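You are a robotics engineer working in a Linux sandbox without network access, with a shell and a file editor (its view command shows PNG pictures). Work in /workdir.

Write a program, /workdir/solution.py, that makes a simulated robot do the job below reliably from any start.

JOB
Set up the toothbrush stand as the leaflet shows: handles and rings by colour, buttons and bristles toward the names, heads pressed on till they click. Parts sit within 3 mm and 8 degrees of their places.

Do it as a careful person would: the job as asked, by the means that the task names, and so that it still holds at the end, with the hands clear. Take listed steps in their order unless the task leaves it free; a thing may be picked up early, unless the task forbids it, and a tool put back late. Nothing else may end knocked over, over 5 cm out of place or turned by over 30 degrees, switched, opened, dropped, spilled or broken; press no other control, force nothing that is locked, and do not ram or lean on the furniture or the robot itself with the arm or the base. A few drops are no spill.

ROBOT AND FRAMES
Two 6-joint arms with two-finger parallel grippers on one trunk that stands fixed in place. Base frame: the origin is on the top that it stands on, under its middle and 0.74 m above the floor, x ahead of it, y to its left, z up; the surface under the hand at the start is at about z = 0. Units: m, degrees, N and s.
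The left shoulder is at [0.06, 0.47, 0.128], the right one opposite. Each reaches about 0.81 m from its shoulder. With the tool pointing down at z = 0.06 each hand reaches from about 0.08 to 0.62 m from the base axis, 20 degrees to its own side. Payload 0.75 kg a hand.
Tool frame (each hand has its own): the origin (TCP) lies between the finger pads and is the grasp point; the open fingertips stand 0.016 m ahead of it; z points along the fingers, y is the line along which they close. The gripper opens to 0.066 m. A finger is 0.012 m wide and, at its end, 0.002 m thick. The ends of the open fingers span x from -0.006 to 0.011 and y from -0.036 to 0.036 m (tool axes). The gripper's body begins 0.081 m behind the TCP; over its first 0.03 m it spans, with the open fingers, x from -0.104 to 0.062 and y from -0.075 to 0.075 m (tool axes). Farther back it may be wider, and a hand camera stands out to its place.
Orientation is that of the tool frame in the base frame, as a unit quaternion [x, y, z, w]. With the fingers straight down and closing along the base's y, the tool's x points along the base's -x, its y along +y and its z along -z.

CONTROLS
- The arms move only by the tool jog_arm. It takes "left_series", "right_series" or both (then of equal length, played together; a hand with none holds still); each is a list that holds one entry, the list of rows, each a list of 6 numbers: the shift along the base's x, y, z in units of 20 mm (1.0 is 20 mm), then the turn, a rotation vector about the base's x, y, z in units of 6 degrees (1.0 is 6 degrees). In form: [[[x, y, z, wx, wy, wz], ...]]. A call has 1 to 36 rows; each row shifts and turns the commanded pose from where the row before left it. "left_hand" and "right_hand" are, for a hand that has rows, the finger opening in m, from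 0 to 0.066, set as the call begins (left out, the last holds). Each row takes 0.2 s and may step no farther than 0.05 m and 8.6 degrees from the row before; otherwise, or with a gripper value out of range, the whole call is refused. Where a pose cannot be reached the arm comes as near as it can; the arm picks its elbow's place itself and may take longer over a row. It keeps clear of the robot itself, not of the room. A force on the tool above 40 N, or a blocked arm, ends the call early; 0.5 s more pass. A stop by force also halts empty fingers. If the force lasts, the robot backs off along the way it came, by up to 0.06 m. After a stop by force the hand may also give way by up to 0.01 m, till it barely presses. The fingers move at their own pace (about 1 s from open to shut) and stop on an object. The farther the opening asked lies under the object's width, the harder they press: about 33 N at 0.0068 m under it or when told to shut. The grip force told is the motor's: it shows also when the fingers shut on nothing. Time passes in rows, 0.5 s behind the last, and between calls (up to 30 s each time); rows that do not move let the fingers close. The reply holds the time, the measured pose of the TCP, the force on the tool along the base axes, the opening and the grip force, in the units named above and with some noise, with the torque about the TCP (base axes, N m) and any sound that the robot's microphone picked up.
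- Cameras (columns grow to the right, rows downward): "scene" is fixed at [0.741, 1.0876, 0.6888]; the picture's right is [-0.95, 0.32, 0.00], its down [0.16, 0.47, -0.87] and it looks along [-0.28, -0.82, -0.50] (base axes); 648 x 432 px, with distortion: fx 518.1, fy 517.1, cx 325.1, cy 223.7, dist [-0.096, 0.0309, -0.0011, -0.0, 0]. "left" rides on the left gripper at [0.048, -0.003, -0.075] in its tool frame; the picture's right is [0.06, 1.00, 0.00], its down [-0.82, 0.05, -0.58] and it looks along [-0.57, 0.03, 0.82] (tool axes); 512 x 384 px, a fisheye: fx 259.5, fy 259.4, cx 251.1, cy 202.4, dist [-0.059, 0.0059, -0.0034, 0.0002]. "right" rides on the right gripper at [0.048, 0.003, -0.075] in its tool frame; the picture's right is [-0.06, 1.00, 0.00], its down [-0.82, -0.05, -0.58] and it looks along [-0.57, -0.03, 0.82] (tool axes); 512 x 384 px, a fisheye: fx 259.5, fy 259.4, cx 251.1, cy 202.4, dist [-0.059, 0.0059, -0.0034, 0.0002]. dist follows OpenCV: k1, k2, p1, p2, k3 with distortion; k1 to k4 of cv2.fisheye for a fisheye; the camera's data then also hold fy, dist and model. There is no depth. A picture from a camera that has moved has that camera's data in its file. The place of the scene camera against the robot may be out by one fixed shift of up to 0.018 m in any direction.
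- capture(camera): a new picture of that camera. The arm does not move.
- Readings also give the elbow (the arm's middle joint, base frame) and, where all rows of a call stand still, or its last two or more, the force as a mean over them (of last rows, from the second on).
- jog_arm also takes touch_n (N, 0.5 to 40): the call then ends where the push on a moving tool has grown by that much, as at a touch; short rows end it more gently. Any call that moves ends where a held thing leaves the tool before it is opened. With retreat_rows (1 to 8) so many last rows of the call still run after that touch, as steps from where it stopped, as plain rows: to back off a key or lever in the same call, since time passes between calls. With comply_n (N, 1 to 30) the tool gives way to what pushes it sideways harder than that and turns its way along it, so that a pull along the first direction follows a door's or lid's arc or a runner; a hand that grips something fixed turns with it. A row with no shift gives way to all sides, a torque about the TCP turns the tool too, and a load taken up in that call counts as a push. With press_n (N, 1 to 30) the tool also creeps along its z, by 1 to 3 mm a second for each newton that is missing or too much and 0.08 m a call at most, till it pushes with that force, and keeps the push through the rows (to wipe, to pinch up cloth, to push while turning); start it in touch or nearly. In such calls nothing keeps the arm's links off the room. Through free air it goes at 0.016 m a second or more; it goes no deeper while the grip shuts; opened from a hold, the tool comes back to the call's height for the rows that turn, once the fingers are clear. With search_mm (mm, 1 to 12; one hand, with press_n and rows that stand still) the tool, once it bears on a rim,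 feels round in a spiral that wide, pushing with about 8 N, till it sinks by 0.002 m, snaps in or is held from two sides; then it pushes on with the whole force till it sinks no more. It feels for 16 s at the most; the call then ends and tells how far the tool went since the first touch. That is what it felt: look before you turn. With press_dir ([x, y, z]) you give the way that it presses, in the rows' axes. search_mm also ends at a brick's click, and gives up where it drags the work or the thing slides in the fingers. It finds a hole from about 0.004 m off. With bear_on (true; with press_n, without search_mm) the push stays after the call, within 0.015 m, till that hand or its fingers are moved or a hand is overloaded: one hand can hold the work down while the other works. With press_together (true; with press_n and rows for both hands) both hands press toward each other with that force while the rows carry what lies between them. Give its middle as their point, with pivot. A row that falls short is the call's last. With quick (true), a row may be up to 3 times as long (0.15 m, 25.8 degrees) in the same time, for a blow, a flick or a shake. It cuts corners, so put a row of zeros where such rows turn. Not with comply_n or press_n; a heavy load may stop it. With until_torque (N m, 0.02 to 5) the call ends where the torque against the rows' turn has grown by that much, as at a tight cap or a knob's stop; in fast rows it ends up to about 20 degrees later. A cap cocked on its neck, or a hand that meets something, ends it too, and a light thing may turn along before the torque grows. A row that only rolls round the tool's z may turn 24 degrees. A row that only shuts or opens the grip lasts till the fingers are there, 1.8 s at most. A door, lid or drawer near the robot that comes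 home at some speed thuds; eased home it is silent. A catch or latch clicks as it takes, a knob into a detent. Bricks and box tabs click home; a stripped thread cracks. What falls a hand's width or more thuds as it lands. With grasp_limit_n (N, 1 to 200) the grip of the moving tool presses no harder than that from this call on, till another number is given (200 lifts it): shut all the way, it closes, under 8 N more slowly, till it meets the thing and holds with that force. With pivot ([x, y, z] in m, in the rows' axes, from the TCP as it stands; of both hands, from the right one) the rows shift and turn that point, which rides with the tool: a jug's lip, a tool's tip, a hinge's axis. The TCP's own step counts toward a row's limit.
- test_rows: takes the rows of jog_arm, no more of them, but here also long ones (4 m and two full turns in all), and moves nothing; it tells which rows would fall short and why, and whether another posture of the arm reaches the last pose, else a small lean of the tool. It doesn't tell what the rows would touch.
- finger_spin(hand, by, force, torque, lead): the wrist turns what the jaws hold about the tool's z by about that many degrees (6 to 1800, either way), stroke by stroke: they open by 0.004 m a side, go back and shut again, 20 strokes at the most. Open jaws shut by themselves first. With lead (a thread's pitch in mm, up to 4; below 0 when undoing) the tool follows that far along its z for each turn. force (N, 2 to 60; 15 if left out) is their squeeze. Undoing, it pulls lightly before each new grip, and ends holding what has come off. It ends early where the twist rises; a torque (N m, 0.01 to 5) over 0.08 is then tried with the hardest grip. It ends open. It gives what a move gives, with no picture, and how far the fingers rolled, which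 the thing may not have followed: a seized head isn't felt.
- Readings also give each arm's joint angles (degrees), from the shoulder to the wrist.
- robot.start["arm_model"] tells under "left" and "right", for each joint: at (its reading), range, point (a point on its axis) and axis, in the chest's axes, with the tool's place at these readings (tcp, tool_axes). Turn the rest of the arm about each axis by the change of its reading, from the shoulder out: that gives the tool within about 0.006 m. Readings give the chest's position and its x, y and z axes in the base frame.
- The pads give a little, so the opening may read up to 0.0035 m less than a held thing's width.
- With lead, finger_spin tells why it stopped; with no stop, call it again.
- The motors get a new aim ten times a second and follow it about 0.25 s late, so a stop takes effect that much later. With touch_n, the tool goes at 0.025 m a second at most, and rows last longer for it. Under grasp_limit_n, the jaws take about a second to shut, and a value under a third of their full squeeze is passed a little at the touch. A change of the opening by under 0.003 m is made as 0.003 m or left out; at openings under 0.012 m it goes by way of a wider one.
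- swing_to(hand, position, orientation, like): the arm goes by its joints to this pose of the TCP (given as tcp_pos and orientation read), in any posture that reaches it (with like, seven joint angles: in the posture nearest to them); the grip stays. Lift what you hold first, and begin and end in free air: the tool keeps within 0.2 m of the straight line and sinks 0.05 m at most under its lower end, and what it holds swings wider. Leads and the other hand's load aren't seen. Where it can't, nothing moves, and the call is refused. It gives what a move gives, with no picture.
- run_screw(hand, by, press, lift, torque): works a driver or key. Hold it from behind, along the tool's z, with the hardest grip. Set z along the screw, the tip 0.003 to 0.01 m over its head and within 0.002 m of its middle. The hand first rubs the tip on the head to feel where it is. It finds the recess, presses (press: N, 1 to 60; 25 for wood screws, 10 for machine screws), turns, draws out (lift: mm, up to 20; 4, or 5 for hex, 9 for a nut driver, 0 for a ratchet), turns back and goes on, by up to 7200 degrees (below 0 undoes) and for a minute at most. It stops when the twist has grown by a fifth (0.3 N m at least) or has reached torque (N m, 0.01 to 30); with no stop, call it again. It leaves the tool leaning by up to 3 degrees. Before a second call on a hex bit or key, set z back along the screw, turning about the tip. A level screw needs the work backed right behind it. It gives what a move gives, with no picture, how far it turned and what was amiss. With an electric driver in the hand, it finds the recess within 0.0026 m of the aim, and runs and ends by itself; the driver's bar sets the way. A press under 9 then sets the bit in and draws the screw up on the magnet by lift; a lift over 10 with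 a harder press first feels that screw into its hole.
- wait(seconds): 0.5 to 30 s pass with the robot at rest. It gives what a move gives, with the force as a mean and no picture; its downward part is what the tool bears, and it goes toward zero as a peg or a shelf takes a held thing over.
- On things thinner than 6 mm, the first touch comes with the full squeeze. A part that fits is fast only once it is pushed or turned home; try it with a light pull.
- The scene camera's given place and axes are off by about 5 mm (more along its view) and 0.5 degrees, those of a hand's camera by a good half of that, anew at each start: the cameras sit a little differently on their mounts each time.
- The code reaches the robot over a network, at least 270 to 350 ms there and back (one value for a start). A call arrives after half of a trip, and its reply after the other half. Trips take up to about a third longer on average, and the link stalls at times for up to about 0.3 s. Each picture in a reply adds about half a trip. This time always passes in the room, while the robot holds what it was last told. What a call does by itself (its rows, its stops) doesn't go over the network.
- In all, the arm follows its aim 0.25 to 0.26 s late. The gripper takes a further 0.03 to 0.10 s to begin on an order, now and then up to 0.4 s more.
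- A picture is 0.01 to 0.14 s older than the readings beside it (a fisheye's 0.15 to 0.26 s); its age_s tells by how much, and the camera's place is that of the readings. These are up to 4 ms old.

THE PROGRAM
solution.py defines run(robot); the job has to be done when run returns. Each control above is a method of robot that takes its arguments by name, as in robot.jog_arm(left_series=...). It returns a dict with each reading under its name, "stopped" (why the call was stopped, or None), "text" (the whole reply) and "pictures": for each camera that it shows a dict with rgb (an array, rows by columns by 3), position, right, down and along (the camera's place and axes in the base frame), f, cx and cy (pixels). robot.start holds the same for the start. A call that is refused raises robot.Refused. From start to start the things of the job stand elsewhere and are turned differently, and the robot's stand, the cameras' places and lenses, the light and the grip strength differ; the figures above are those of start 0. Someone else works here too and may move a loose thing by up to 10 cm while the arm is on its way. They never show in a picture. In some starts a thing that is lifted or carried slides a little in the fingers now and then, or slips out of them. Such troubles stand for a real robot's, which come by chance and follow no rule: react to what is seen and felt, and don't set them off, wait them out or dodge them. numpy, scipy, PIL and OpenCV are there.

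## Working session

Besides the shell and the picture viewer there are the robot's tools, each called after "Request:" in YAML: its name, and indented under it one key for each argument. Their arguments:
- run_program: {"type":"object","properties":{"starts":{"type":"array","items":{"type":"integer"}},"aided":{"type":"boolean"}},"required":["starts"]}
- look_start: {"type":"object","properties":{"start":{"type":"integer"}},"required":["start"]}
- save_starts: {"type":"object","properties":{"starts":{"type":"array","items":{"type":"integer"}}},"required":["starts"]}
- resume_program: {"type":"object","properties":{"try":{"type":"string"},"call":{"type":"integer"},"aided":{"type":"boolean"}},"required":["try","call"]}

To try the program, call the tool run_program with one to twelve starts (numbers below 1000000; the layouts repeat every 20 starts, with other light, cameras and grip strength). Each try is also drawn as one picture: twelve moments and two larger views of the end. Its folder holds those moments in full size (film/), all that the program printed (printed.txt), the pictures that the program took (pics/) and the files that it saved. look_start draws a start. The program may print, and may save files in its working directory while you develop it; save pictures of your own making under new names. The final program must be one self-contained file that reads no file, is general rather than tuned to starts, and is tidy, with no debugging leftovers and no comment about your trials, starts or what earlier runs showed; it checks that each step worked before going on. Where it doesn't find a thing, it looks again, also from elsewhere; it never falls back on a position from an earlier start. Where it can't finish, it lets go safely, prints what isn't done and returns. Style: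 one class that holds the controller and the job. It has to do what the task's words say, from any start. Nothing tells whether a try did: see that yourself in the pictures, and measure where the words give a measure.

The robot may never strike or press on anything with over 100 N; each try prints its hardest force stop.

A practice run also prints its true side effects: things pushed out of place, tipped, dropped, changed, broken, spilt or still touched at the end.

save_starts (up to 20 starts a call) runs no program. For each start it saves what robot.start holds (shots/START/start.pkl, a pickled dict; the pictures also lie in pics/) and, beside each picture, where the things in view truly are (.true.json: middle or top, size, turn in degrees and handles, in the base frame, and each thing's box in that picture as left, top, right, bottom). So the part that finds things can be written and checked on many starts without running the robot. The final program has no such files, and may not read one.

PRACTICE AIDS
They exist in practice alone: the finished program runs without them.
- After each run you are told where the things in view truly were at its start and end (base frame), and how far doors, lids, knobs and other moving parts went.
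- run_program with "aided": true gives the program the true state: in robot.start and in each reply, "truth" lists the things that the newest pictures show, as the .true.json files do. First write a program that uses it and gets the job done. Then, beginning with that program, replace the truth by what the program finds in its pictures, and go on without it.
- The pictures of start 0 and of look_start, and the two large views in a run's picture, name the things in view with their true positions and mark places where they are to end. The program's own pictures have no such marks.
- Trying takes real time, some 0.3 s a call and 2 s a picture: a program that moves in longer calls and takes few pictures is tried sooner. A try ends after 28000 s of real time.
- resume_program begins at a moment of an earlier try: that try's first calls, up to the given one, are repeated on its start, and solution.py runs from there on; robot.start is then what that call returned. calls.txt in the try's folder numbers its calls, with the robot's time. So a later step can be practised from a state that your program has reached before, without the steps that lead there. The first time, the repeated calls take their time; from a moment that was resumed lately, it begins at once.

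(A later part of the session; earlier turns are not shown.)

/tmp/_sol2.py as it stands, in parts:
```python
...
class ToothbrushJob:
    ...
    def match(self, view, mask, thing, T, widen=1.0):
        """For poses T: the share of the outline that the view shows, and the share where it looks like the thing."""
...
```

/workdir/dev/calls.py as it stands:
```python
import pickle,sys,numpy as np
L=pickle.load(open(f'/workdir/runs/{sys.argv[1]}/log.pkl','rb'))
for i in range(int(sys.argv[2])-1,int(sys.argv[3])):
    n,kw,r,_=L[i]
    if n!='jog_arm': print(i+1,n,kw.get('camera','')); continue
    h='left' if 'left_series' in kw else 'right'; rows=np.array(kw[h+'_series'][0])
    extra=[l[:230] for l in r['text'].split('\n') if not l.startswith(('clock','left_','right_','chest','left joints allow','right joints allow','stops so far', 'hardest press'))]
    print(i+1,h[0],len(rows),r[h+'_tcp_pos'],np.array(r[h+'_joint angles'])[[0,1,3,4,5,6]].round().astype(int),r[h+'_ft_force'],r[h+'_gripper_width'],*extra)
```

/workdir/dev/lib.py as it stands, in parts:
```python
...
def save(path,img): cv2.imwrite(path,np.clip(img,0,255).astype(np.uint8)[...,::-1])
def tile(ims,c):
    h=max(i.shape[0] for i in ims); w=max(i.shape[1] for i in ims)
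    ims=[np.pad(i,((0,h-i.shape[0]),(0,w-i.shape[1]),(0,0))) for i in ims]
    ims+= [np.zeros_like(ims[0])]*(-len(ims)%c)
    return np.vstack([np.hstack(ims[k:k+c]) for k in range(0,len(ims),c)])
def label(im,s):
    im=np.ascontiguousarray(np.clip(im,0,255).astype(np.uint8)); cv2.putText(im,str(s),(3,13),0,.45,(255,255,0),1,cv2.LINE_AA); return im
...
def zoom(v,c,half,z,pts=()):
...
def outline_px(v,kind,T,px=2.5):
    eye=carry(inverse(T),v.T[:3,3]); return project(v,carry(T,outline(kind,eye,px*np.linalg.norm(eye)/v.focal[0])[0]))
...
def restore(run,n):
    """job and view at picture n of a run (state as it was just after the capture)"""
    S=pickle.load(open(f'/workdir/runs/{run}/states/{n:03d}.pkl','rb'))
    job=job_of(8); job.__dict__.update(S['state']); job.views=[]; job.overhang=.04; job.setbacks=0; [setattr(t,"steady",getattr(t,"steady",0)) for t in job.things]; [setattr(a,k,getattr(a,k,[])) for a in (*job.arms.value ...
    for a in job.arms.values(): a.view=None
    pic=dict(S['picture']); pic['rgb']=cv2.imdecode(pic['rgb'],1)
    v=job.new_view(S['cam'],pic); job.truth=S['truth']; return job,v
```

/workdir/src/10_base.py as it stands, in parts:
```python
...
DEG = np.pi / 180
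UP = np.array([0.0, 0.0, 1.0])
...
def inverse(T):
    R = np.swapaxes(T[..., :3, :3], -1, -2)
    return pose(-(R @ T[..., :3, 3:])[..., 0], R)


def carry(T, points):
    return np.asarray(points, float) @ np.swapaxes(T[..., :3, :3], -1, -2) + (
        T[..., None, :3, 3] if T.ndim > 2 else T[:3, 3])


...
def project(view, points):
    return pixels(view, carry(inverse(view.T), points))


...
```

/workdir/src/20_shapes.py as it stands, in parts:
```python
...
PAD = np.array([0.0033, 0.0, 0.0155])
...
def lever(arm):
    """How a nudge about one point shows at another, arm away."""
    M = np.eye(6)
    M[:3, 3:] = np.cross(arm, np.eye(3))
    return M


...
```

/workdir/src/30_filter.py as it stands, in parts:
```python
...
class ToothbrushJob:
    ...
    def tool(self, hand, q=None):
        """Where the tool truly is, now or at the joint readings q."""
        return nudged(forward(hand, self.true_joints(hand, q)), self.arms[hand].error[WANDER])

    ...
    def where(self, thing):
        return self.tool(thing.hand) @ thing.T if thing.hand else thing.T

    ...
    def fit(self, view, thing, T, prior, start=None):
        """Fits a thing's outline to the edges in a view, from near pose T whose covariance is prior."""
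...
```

```bash
cd /workdir; grep -n "SETBACK\|plan " runs/022_start69/trace.txt | cut -c1-110; cat dev/seg.sh; dev/seg.sh 022_start69 "SETBACK" 26 16 190 1
```

```text
50:   plan yhand right final pitch 15 w 0.028 worth 1.15
57:   plan yhand* right relay [ 0.3  -0.61] pitch 13 w None worth 0.70
66:   plan yhand right final pitch 15 w 0.028 worth 1.50
73:   plan yhand* right relay [ 0.43 -0.65] pitch 16 w None worth 0.70
82:   plan yhand right final pitch 15 w 0.028 worth 1.50
89:   plan yhand* right final pitch 14 w None worth 1.10
120:   plan phand right final pitch 15 w 0.028 worth 1.50
127:   plan phand* right final pitch 15 w None worth 1.10
149:   plan phand right final pitch 15 w 0.028 worth 1.50
156:   plan phand* right final pitch 14 w None worth 1.10
172:   plan bhand right final pitch 15 w 0.028 worth 1.50
179:   plan bhand* right final pitch 14 w None worth 1.10
201:   plan thand right final pitch 15 w 0.028 worth 1.50
208:   plan thand* right final pitch 15 w None worth 1.10
234:   plan yring left final pitch 30 w 0.018 worth 1.37
241:   plan yring* left final pitch 32 w None worth 1.10
264:   plan pring left final pitch 40 w 0.018 worth 1.32
271:   plan pring* left final pitch 40 w None worth 1.10
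297:   plan bring left final pitch 50 w 0.018 worth 0.45
304:   plan bring* left final pitch 52 w None worth 0.78
322:SETBACK 442 something is not where it was
336:SETBACK 460 no way to handle the blue ring
344:SETBACK 466 no way to handle the blue ring
356:SETBACK 479 no way to handle the blue ring
364:SETBACK 485 no way to handle the blue ring
373:SETBACK 492 no way to handle the blue ring
383:SETBACK 504 no way to handle the blue ring
391:SETBACK 509 no way to handle the blue ring
408:SETBACK 540 something is not where it was
421:SETBACK 553 no way to handle the blue ring
429:   plan tring left relay [ 0.32 -0.08] pitch 20 w 0.018 worth 0.49
436:   plan tring* left relay [-0.02  0.14] pitch 21 w None worth 0.42
447:   plan tring right final pitch 50 w 0.018 worth 1.11
449:SETBACK 589 no free way for the right arm
457:   plan tring right final pitch 50 w 0.018 worth 1.11
459:SETBACK 598 no free way for the right arm
467:   plan tring right final pitch -40 w 0.018 worth 1.11
469:SETBACK 607 no free way for the right arm
#!/bin/bash
# seg.sh run pattern before after [width] [nth]
n=$(grep -n -- "$2" /workdir/runs/$1/trace.txt | sed -n ${6:-1}p | cut -d: -f1)
sed -n $((n-$3)),$((n+$4))p /workdir/runs/$1/trace.txt | grep -v "TEXT [0-9]* ..hardest" | sed -E 's/ (bloc|boar|leaf|[tbpy]hand|[tbpy]ring|head[0-9]|cup):[FT]( |$)/ /g; s/ (bloc|boar|leaf|[tbpy]hand|[tbpy]ring|head[0-9]|cup):[FT]( |$)/ /g; s/ (bloc|boar|leaf|[tbpy]hand|[tbpy]ring|head[0-9]|cup):[FT]( |$)/ /g; s/ stan:F\([^)]*\)[^ ]*/ S/; s/ stan:H\([^)]*\)[^ ]*//; s/\[[0-9]+s\] //; s/^ +//; s/  +/ /g' | cut -c1-${5:-170}
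in_place bring False [ 402.3 -127.4 1. -0. ] 0 e[1,-1,0]
plan bring left final pitch 50 w 0.018 worth 0.45
399 pick bring 
#119 l bring:F(0.42,0.95,0.70,19,1)e[1,-1,0] 
#120 l bring:F(1.00,0.96,0.72,73,4)e[1,-1,0] 
#121 l bring:F(0.96,0.99,0.81,88,1)e[1,-1,0] 
shut 0.0157 33.0
#122 l bring*:F(0.40,1.00,0.62,49,18)e[2,-1,-1]t2/2 
plan bring* left final pitch 52 w None worth 0.78
414 fit_in bring* 
#123 l bhand:F(0.47,0.71,0.86,75,0)e[1,-2,0]y1 bring*:F(0.58,1.00,0.70,53,5)e[0,0,-1]t21/5
#124 l bhand:F(0.73,0.91,0.68,90,1)e[1,-2,0]y1 bring*:F(0.57,0.99,0.67,54,8)e[4,-16,-6]t8/5 bhand:-2~4.3 phand:+1~2.6 thand:-2~6.0
#125 l bhand:F(0.29,0.79,0.79,58,2)e[1,-2,0]y1 bring*:F(0.65,1.00,0.64,51,0)e[6,-15,-3]t1/11
423 feel_in bring* 
#126 l bhand:F(0.38,0.99,0.83,63,1)e[1,-2,0]y1 bring*:F(0.60,1.00,0.64,51,0)e[6,-15,-3]t2/12
427 touch F0 aside [ 0.2 -0.3] above 3.4 lean 0.6 yaw -0.0 miss [ 0.2 -0.3 0.4] [0.4, -1.3, 3.2] 0.0157
428 touch F0 aside [0.4 0.1] above -4.6 lean 0.2 yaw -0.0 miss [ 0.1 0.4 -2.6] [-4.6, 6.4, 0.3] 0.0157
428 press_home bring* 
428 let_go bring* bhand
429 touch F0 aside [0.3 0.2] above -4.6 lean 0.3 yaw -0.0 miss [-0. 0.1 -0. ] [0.2, -0.1, 0.9] 0.0157
#127 l 
432 study bring
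#128 r bhand:F(0.45,0.87,0.85,92,3)e[1,-2,0]y0 bring:G(0.00,0.69)e[9,-27,94]t0/90 bhand:+90~6.0!
#129 r S bhand:H(0.00,0.00)e[1,-2,0]y1 bring:H()e[9,-27,94]t0/90 
#130 r bhand:F(0.63,0.93,0.86,100,0)e[1,-2,0]y1 bring:G(0.00,0.02)e[9,-27,94]t0/90 
#131 r S bhand:F(0.33,0.86,0.84,68,6)e[1,-2,0]y1 bring:G(0.00,0.61)e[9,-26,94]t0/90 
SETBACK 442 something is not where it was
442 recover
442 bring bring
find bring False 1 score 0.24 [ 0.449 -0.134 0.128] 
find bring False 2 score 0.13 [ 0.449 -0.134 0.128] 
find bring True 3 score 0.49 [ 0.437 -0.129 0.03 ] e[-3,-21,-4]t0/90
446 study bring
#134 r S bring:T(0.82,1.00,0.33,24,-1)e[-3,-21,-4]t0/90 
#135 r S bring:T(0.65,0.99,0.11,8,-1)e[-3,-21,-4]t0/90 
find bring True 2 score 0.88 [ 0.437 -0.114 0.039] e[1,-8,1]t90/90
#136 r S bring:F(0.90,1.00,0.97,62,9)e[4,-1,0]t89/90 
#137 r S bring:H(0.00,0.00)e[4,-1,0]t89/90 thand:-14~6.3
#138 l bring:F(0.78,0.96,0.70,56,11)e[1,-2,0]t89/90
in_place bring False [ 28.1 -89.8 89.3 -0. ] 0 e[1,-2,0]t89/90
SETBACK 460 no way to handle the blue ring
460 recover
460 bring bring
```

```bash
cd /workdir && grep -n "SETBACK\|plan " runs/022_start88/trace.txt | cut -c1-110
```

```text
53:   plan thand left final pitch 0 w 0.028 worth 1.42
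60:   plan thand* left final pitch -2 w None worth 1.10
82:   plan bhand left final pitch 15 w 0.028 worth 1.50
89:   plan bhand* left final pitch 14 w None worth 1.10
136:   plan phand left final pitch 15 w 0.028 worth 1.50
143:   plan phand* left final pitch 15 w None worth 1.10
164:   plan yhand left final pitch 45 w 0.028 worth 1.25
171:   plan yhand* left final pitch 46 w None worth 1.10
199:   plan tring left final pitch 10 w 0.018 worth 1.47
202:SETBACK 271 something is not where it was
211:   plan tring left final pitch 10 w 0.018 worth 1.58
217:   plan tring* left final pitch 11 w None worth 1.22
239:   plan bring right final pitch 10 w 0.018 worth 1.47
246:   plan bring* right final pitch 12 w None worth 1.10
268:   plan pring right final pitch 0 w 0.018 worth 1.47
275:   plan pring* right final pitch 2 w None worth 1.10
296:SETBACK 382 no free way for the right arm
304:   plan yring right final pitch 0 w 0.018 worth 1.62
311:   plan yring* right final pitch 1 w None worth 1.13
334:   plan head0 right relay [ 0.25 -0.55] pitch 20 w 0.011 worth 0.14
341:   plan head0* right relay [0.09 0.14] pitch 20 w None worth 0.70
350:   plan head0 left final pitch 10 w 0.011 worth 1.50
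357:   plan head0* left final pitch 9 w None worth 1.10
389:   plan head1 right final pitch 40 w 0.011 worth 1.05
396:   plan head1* right relay [0.06 0.13] pitch 40 w None worth 0.70
405:   plan head1 left final pitch 0 w 0.011 worth 1.45
412:   plan head1* left final pitch 2 w None worth 1.10
441:   plan head2 right final pitch 10 w 0.011 worth 1.50
448:   plan head2* right final pitch 9 w None worth 1.10
480:   plan head3 right final pitch 20 w 0.011 worth 1.11
487:   plan head3* right final pitch 19 w None worth 1.10
516:   plan cup right final pitch 15 w 0.051 worth 1.50
523:   plan cup* right final pitch 14 w None worth 1.09
542:SETBACK 710 the cup has moved in the fingers
545:   plan cup* right relay [ 0.45 -0.53] pitch 14 w None worth 0.70
553:SETBACK 729 something is not where it was
561:   plan cup right final pitch 15 w 0.051 worth 1.77
568:   plan cup* right final pitch 15 w None worth 1.26
```

```bash
cd /workdir && python dev/calls.py 022_start69 413 424 | cut -c1-170; cat > /tmp/v1.py <<'E'
exec(open('/workdir/dev/lib.py').read())
ims=[]
for n in (121,122,123,124,125,126):
    job,v=restore('022_start69',n); r=job.rings[1]; c=(251,150)
    pts=[(outline_px(v,'ring',job.where(r),4),(0,255,0)),(outline_px(v,'handle',job.handles[1].T,4),(255,0,0))]
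    ims.append(label(zoom(v,c,(85,105),3,pts),n))
    print(n,[(t['centre'],t['tilt']) for t in job.truth if 'blue marker' in t['name']],[ (carry(inverse(job.tool('left')),t['centre'])*1e3).round(1) for t in job.truth if 'blue marker' in t['name']], (carry(inverse(job.tool('left'))@job.where(r),.004*UP)*1e3).round(1))
save('/tmp/a.png',tile(ims,3))
E
OMP_NUM_THREADS=1 python /tmp/v1.py
```

```text
413 l 15 [0.138, 0.1228, 0.0668] [ 97  -1 143 -89  37 128] [-0.1, -4.7, -1.3] 0.0157
414 capture left
415 l 36 [0.1583, 0.2072, 0.2051] [ 86 -10 109 -23  91  56] [-1.1, -0.5, -4.2] 0.0157
416 l 36 [0.4008, -0.0765, 0.2758] [ 52  39  32  20  70 -32] [-2.2, 2.7, 0.7] 0.0157
417 l 7 [0.4172, -0.099, 0.2006] [ 52  43  39  22  59 -37] [-1.5, 1.6, 1.4] 0.0157
418 capture left
419 l 13 [0.5105, -0.0464, 0.1756] [ 40  47  40  37  56 -46] [-5.0, 4.3, 0.5] 0.0157
420 capture left
421 l 13 [0.439, -0.1153, 0.1938] [ 53  39  56  30  32 -35] [-0.1, -1.4, 3.1] 0.0157
422 capture left
423 l 11 [0.441, -0.1122, 0.1642] [ 53  39  62  36  25 -42] [3.5, -4.9, 1.5] 0.0157
424 capture left
121 [([0.136, 0.119, 0.004], 0)] [array([16.6,  0.8, 20. ])] [15.7  0.7 21.4]
122 [([0.135, 0.12, 0.049], 2)] [array([ 7.8, -0.8, 12.1])] [ 7.6  0.  14.8]
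123 [([0.417, -0.106, 0.188], 5)] [array([ 7.9, -1.4, 12.2])] [ 7.   0.1 14.5]
124 [([0.511, -0.053, 0.164], 5)] [array([ 8.1, -0.6, 10.9])] [ 8.8 -1.3 12.9]
125 [([0.441, -0.123, 0.183], 11)] [array([ 8. , -0.2, 11.5])] [ 2.7 -0.  27.1]
126 [([0.444, -0.119, 0.153], 12)] [array([ 8.5, -0. , 11.6])] [ 2.5  0.5 27.5]
```

View /tmp/a.png

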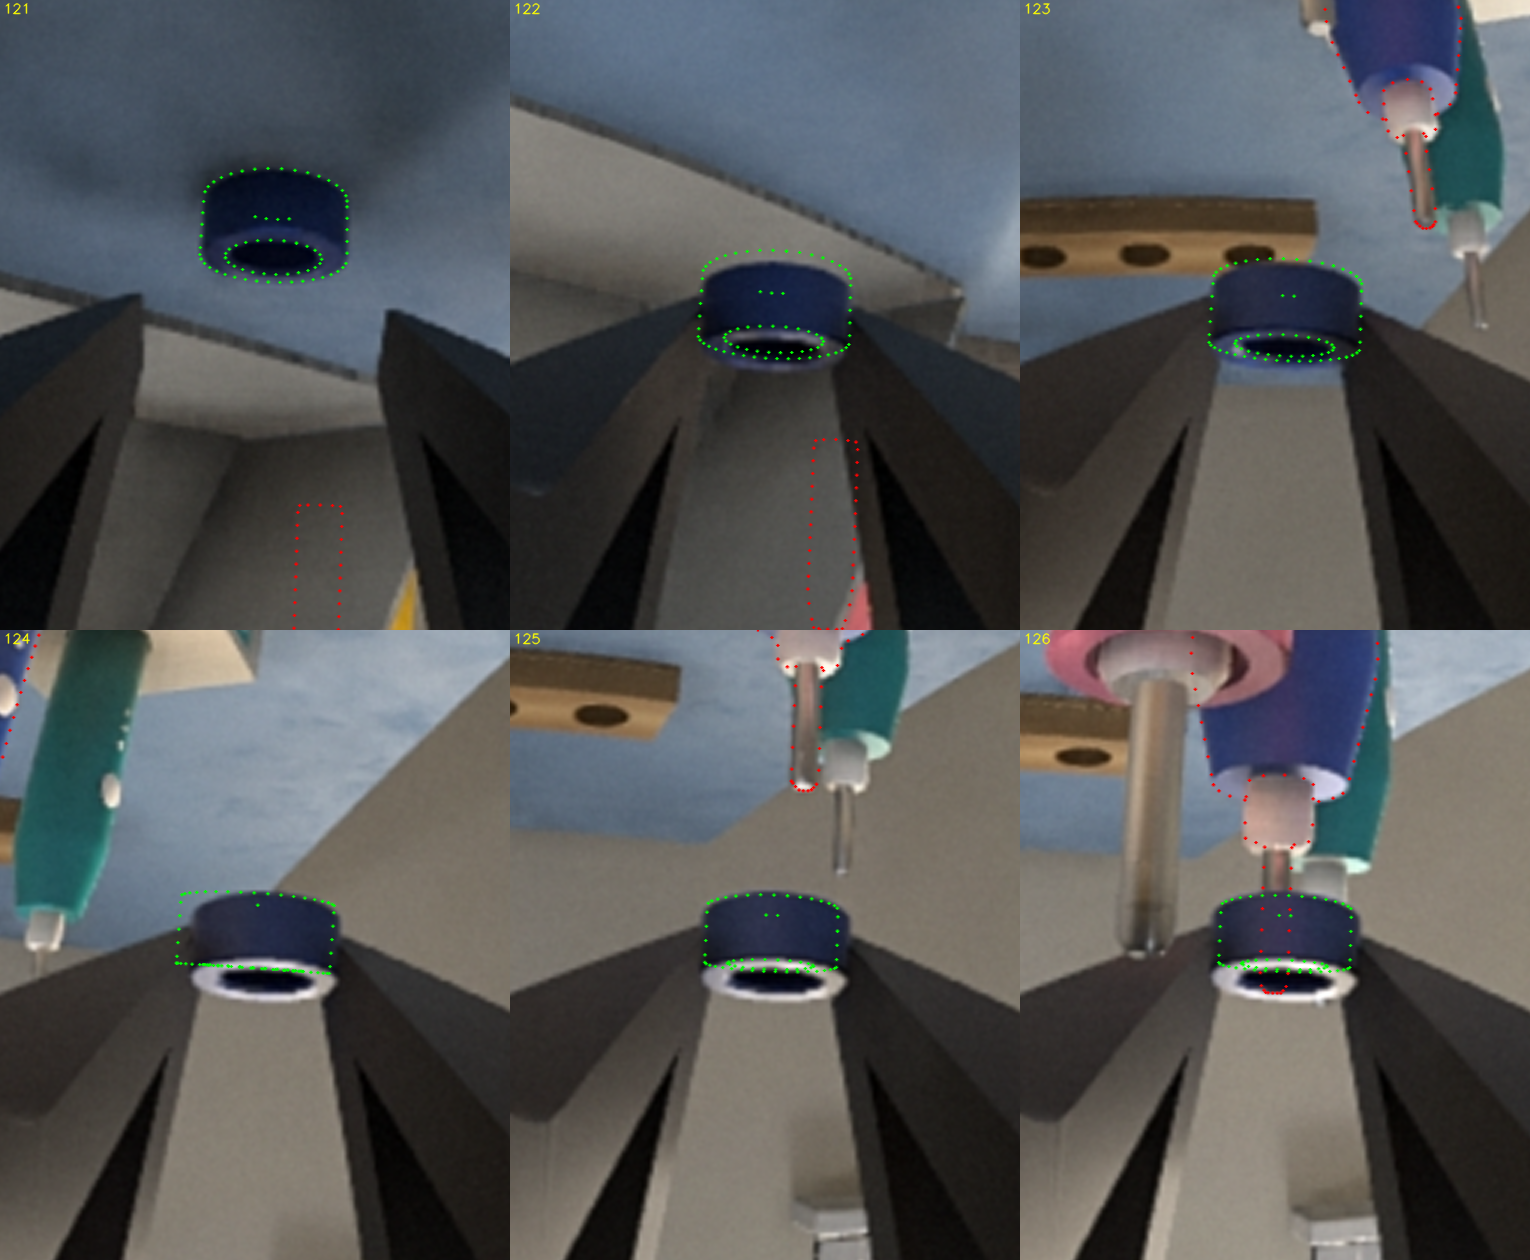

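```bash
cd /workdir && cat > /tmp/v2.py <<'E'
exec(open('/workdir/dev/lib.py').read())
import re
ims=[]
for run in ('020_start60','022_start69','022_start88'):
    ns=[int(m[1]) for l in open(f'/workdir/runs/{run}/trace.txt') for m in [re.match(r'\s+#(\d+) .*ring\*',l)] if m]
    first=None
    for n in ns:
        job,v=restore(run,n); r=[t for t in job.rings if t.hand][0]
        if first is None or first[0]!=r.hue or n-last>1: first=(r.hue,r.T.copy(),job.covariance.copy(),n)
        last=n
        if n-first[3] not in (0,1,3): continue
        r.T=first[1].copy(); T=job.where(r)
        tool=job.tool(r.hand); Q=np.kron(np.eye(2),tool[:3,:3]); L=lever(r.T[:3,3]-PAD)*[.002,.0005,.002,DEG,3*DEG,DEG]; prior=Q@L@L.T@Q.T
        f=job.fit(v,r,T,prior); c=project(v,carry(T,.004*UP))
        if not f: print(run,n,'none'); continue
        im=zoom(v,c,(32,26),3,[(f.uv[f.good],(0,255,0)),(f.uv[~f.good],(255,0,0))]); d=Q.T@(lever(T[:3,:3]@(.004*UP))@f.nudge)
        im=label(im,'%d s%.2f'%(n,f.support)); cv2.putText(im,'%.1f %.1f %.1f p%.0f'%(*d[:3]*1e3,d[4]/DEG),(3,150),0,.45,(255,255,0),1,cv2.LINE_AA); ims.append(im)
save('/tmp/a.png',tile(ims,9))
E
OMP_NUM_THREADS=1 python /tmp/v2.py
```

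```text
(no output)
```

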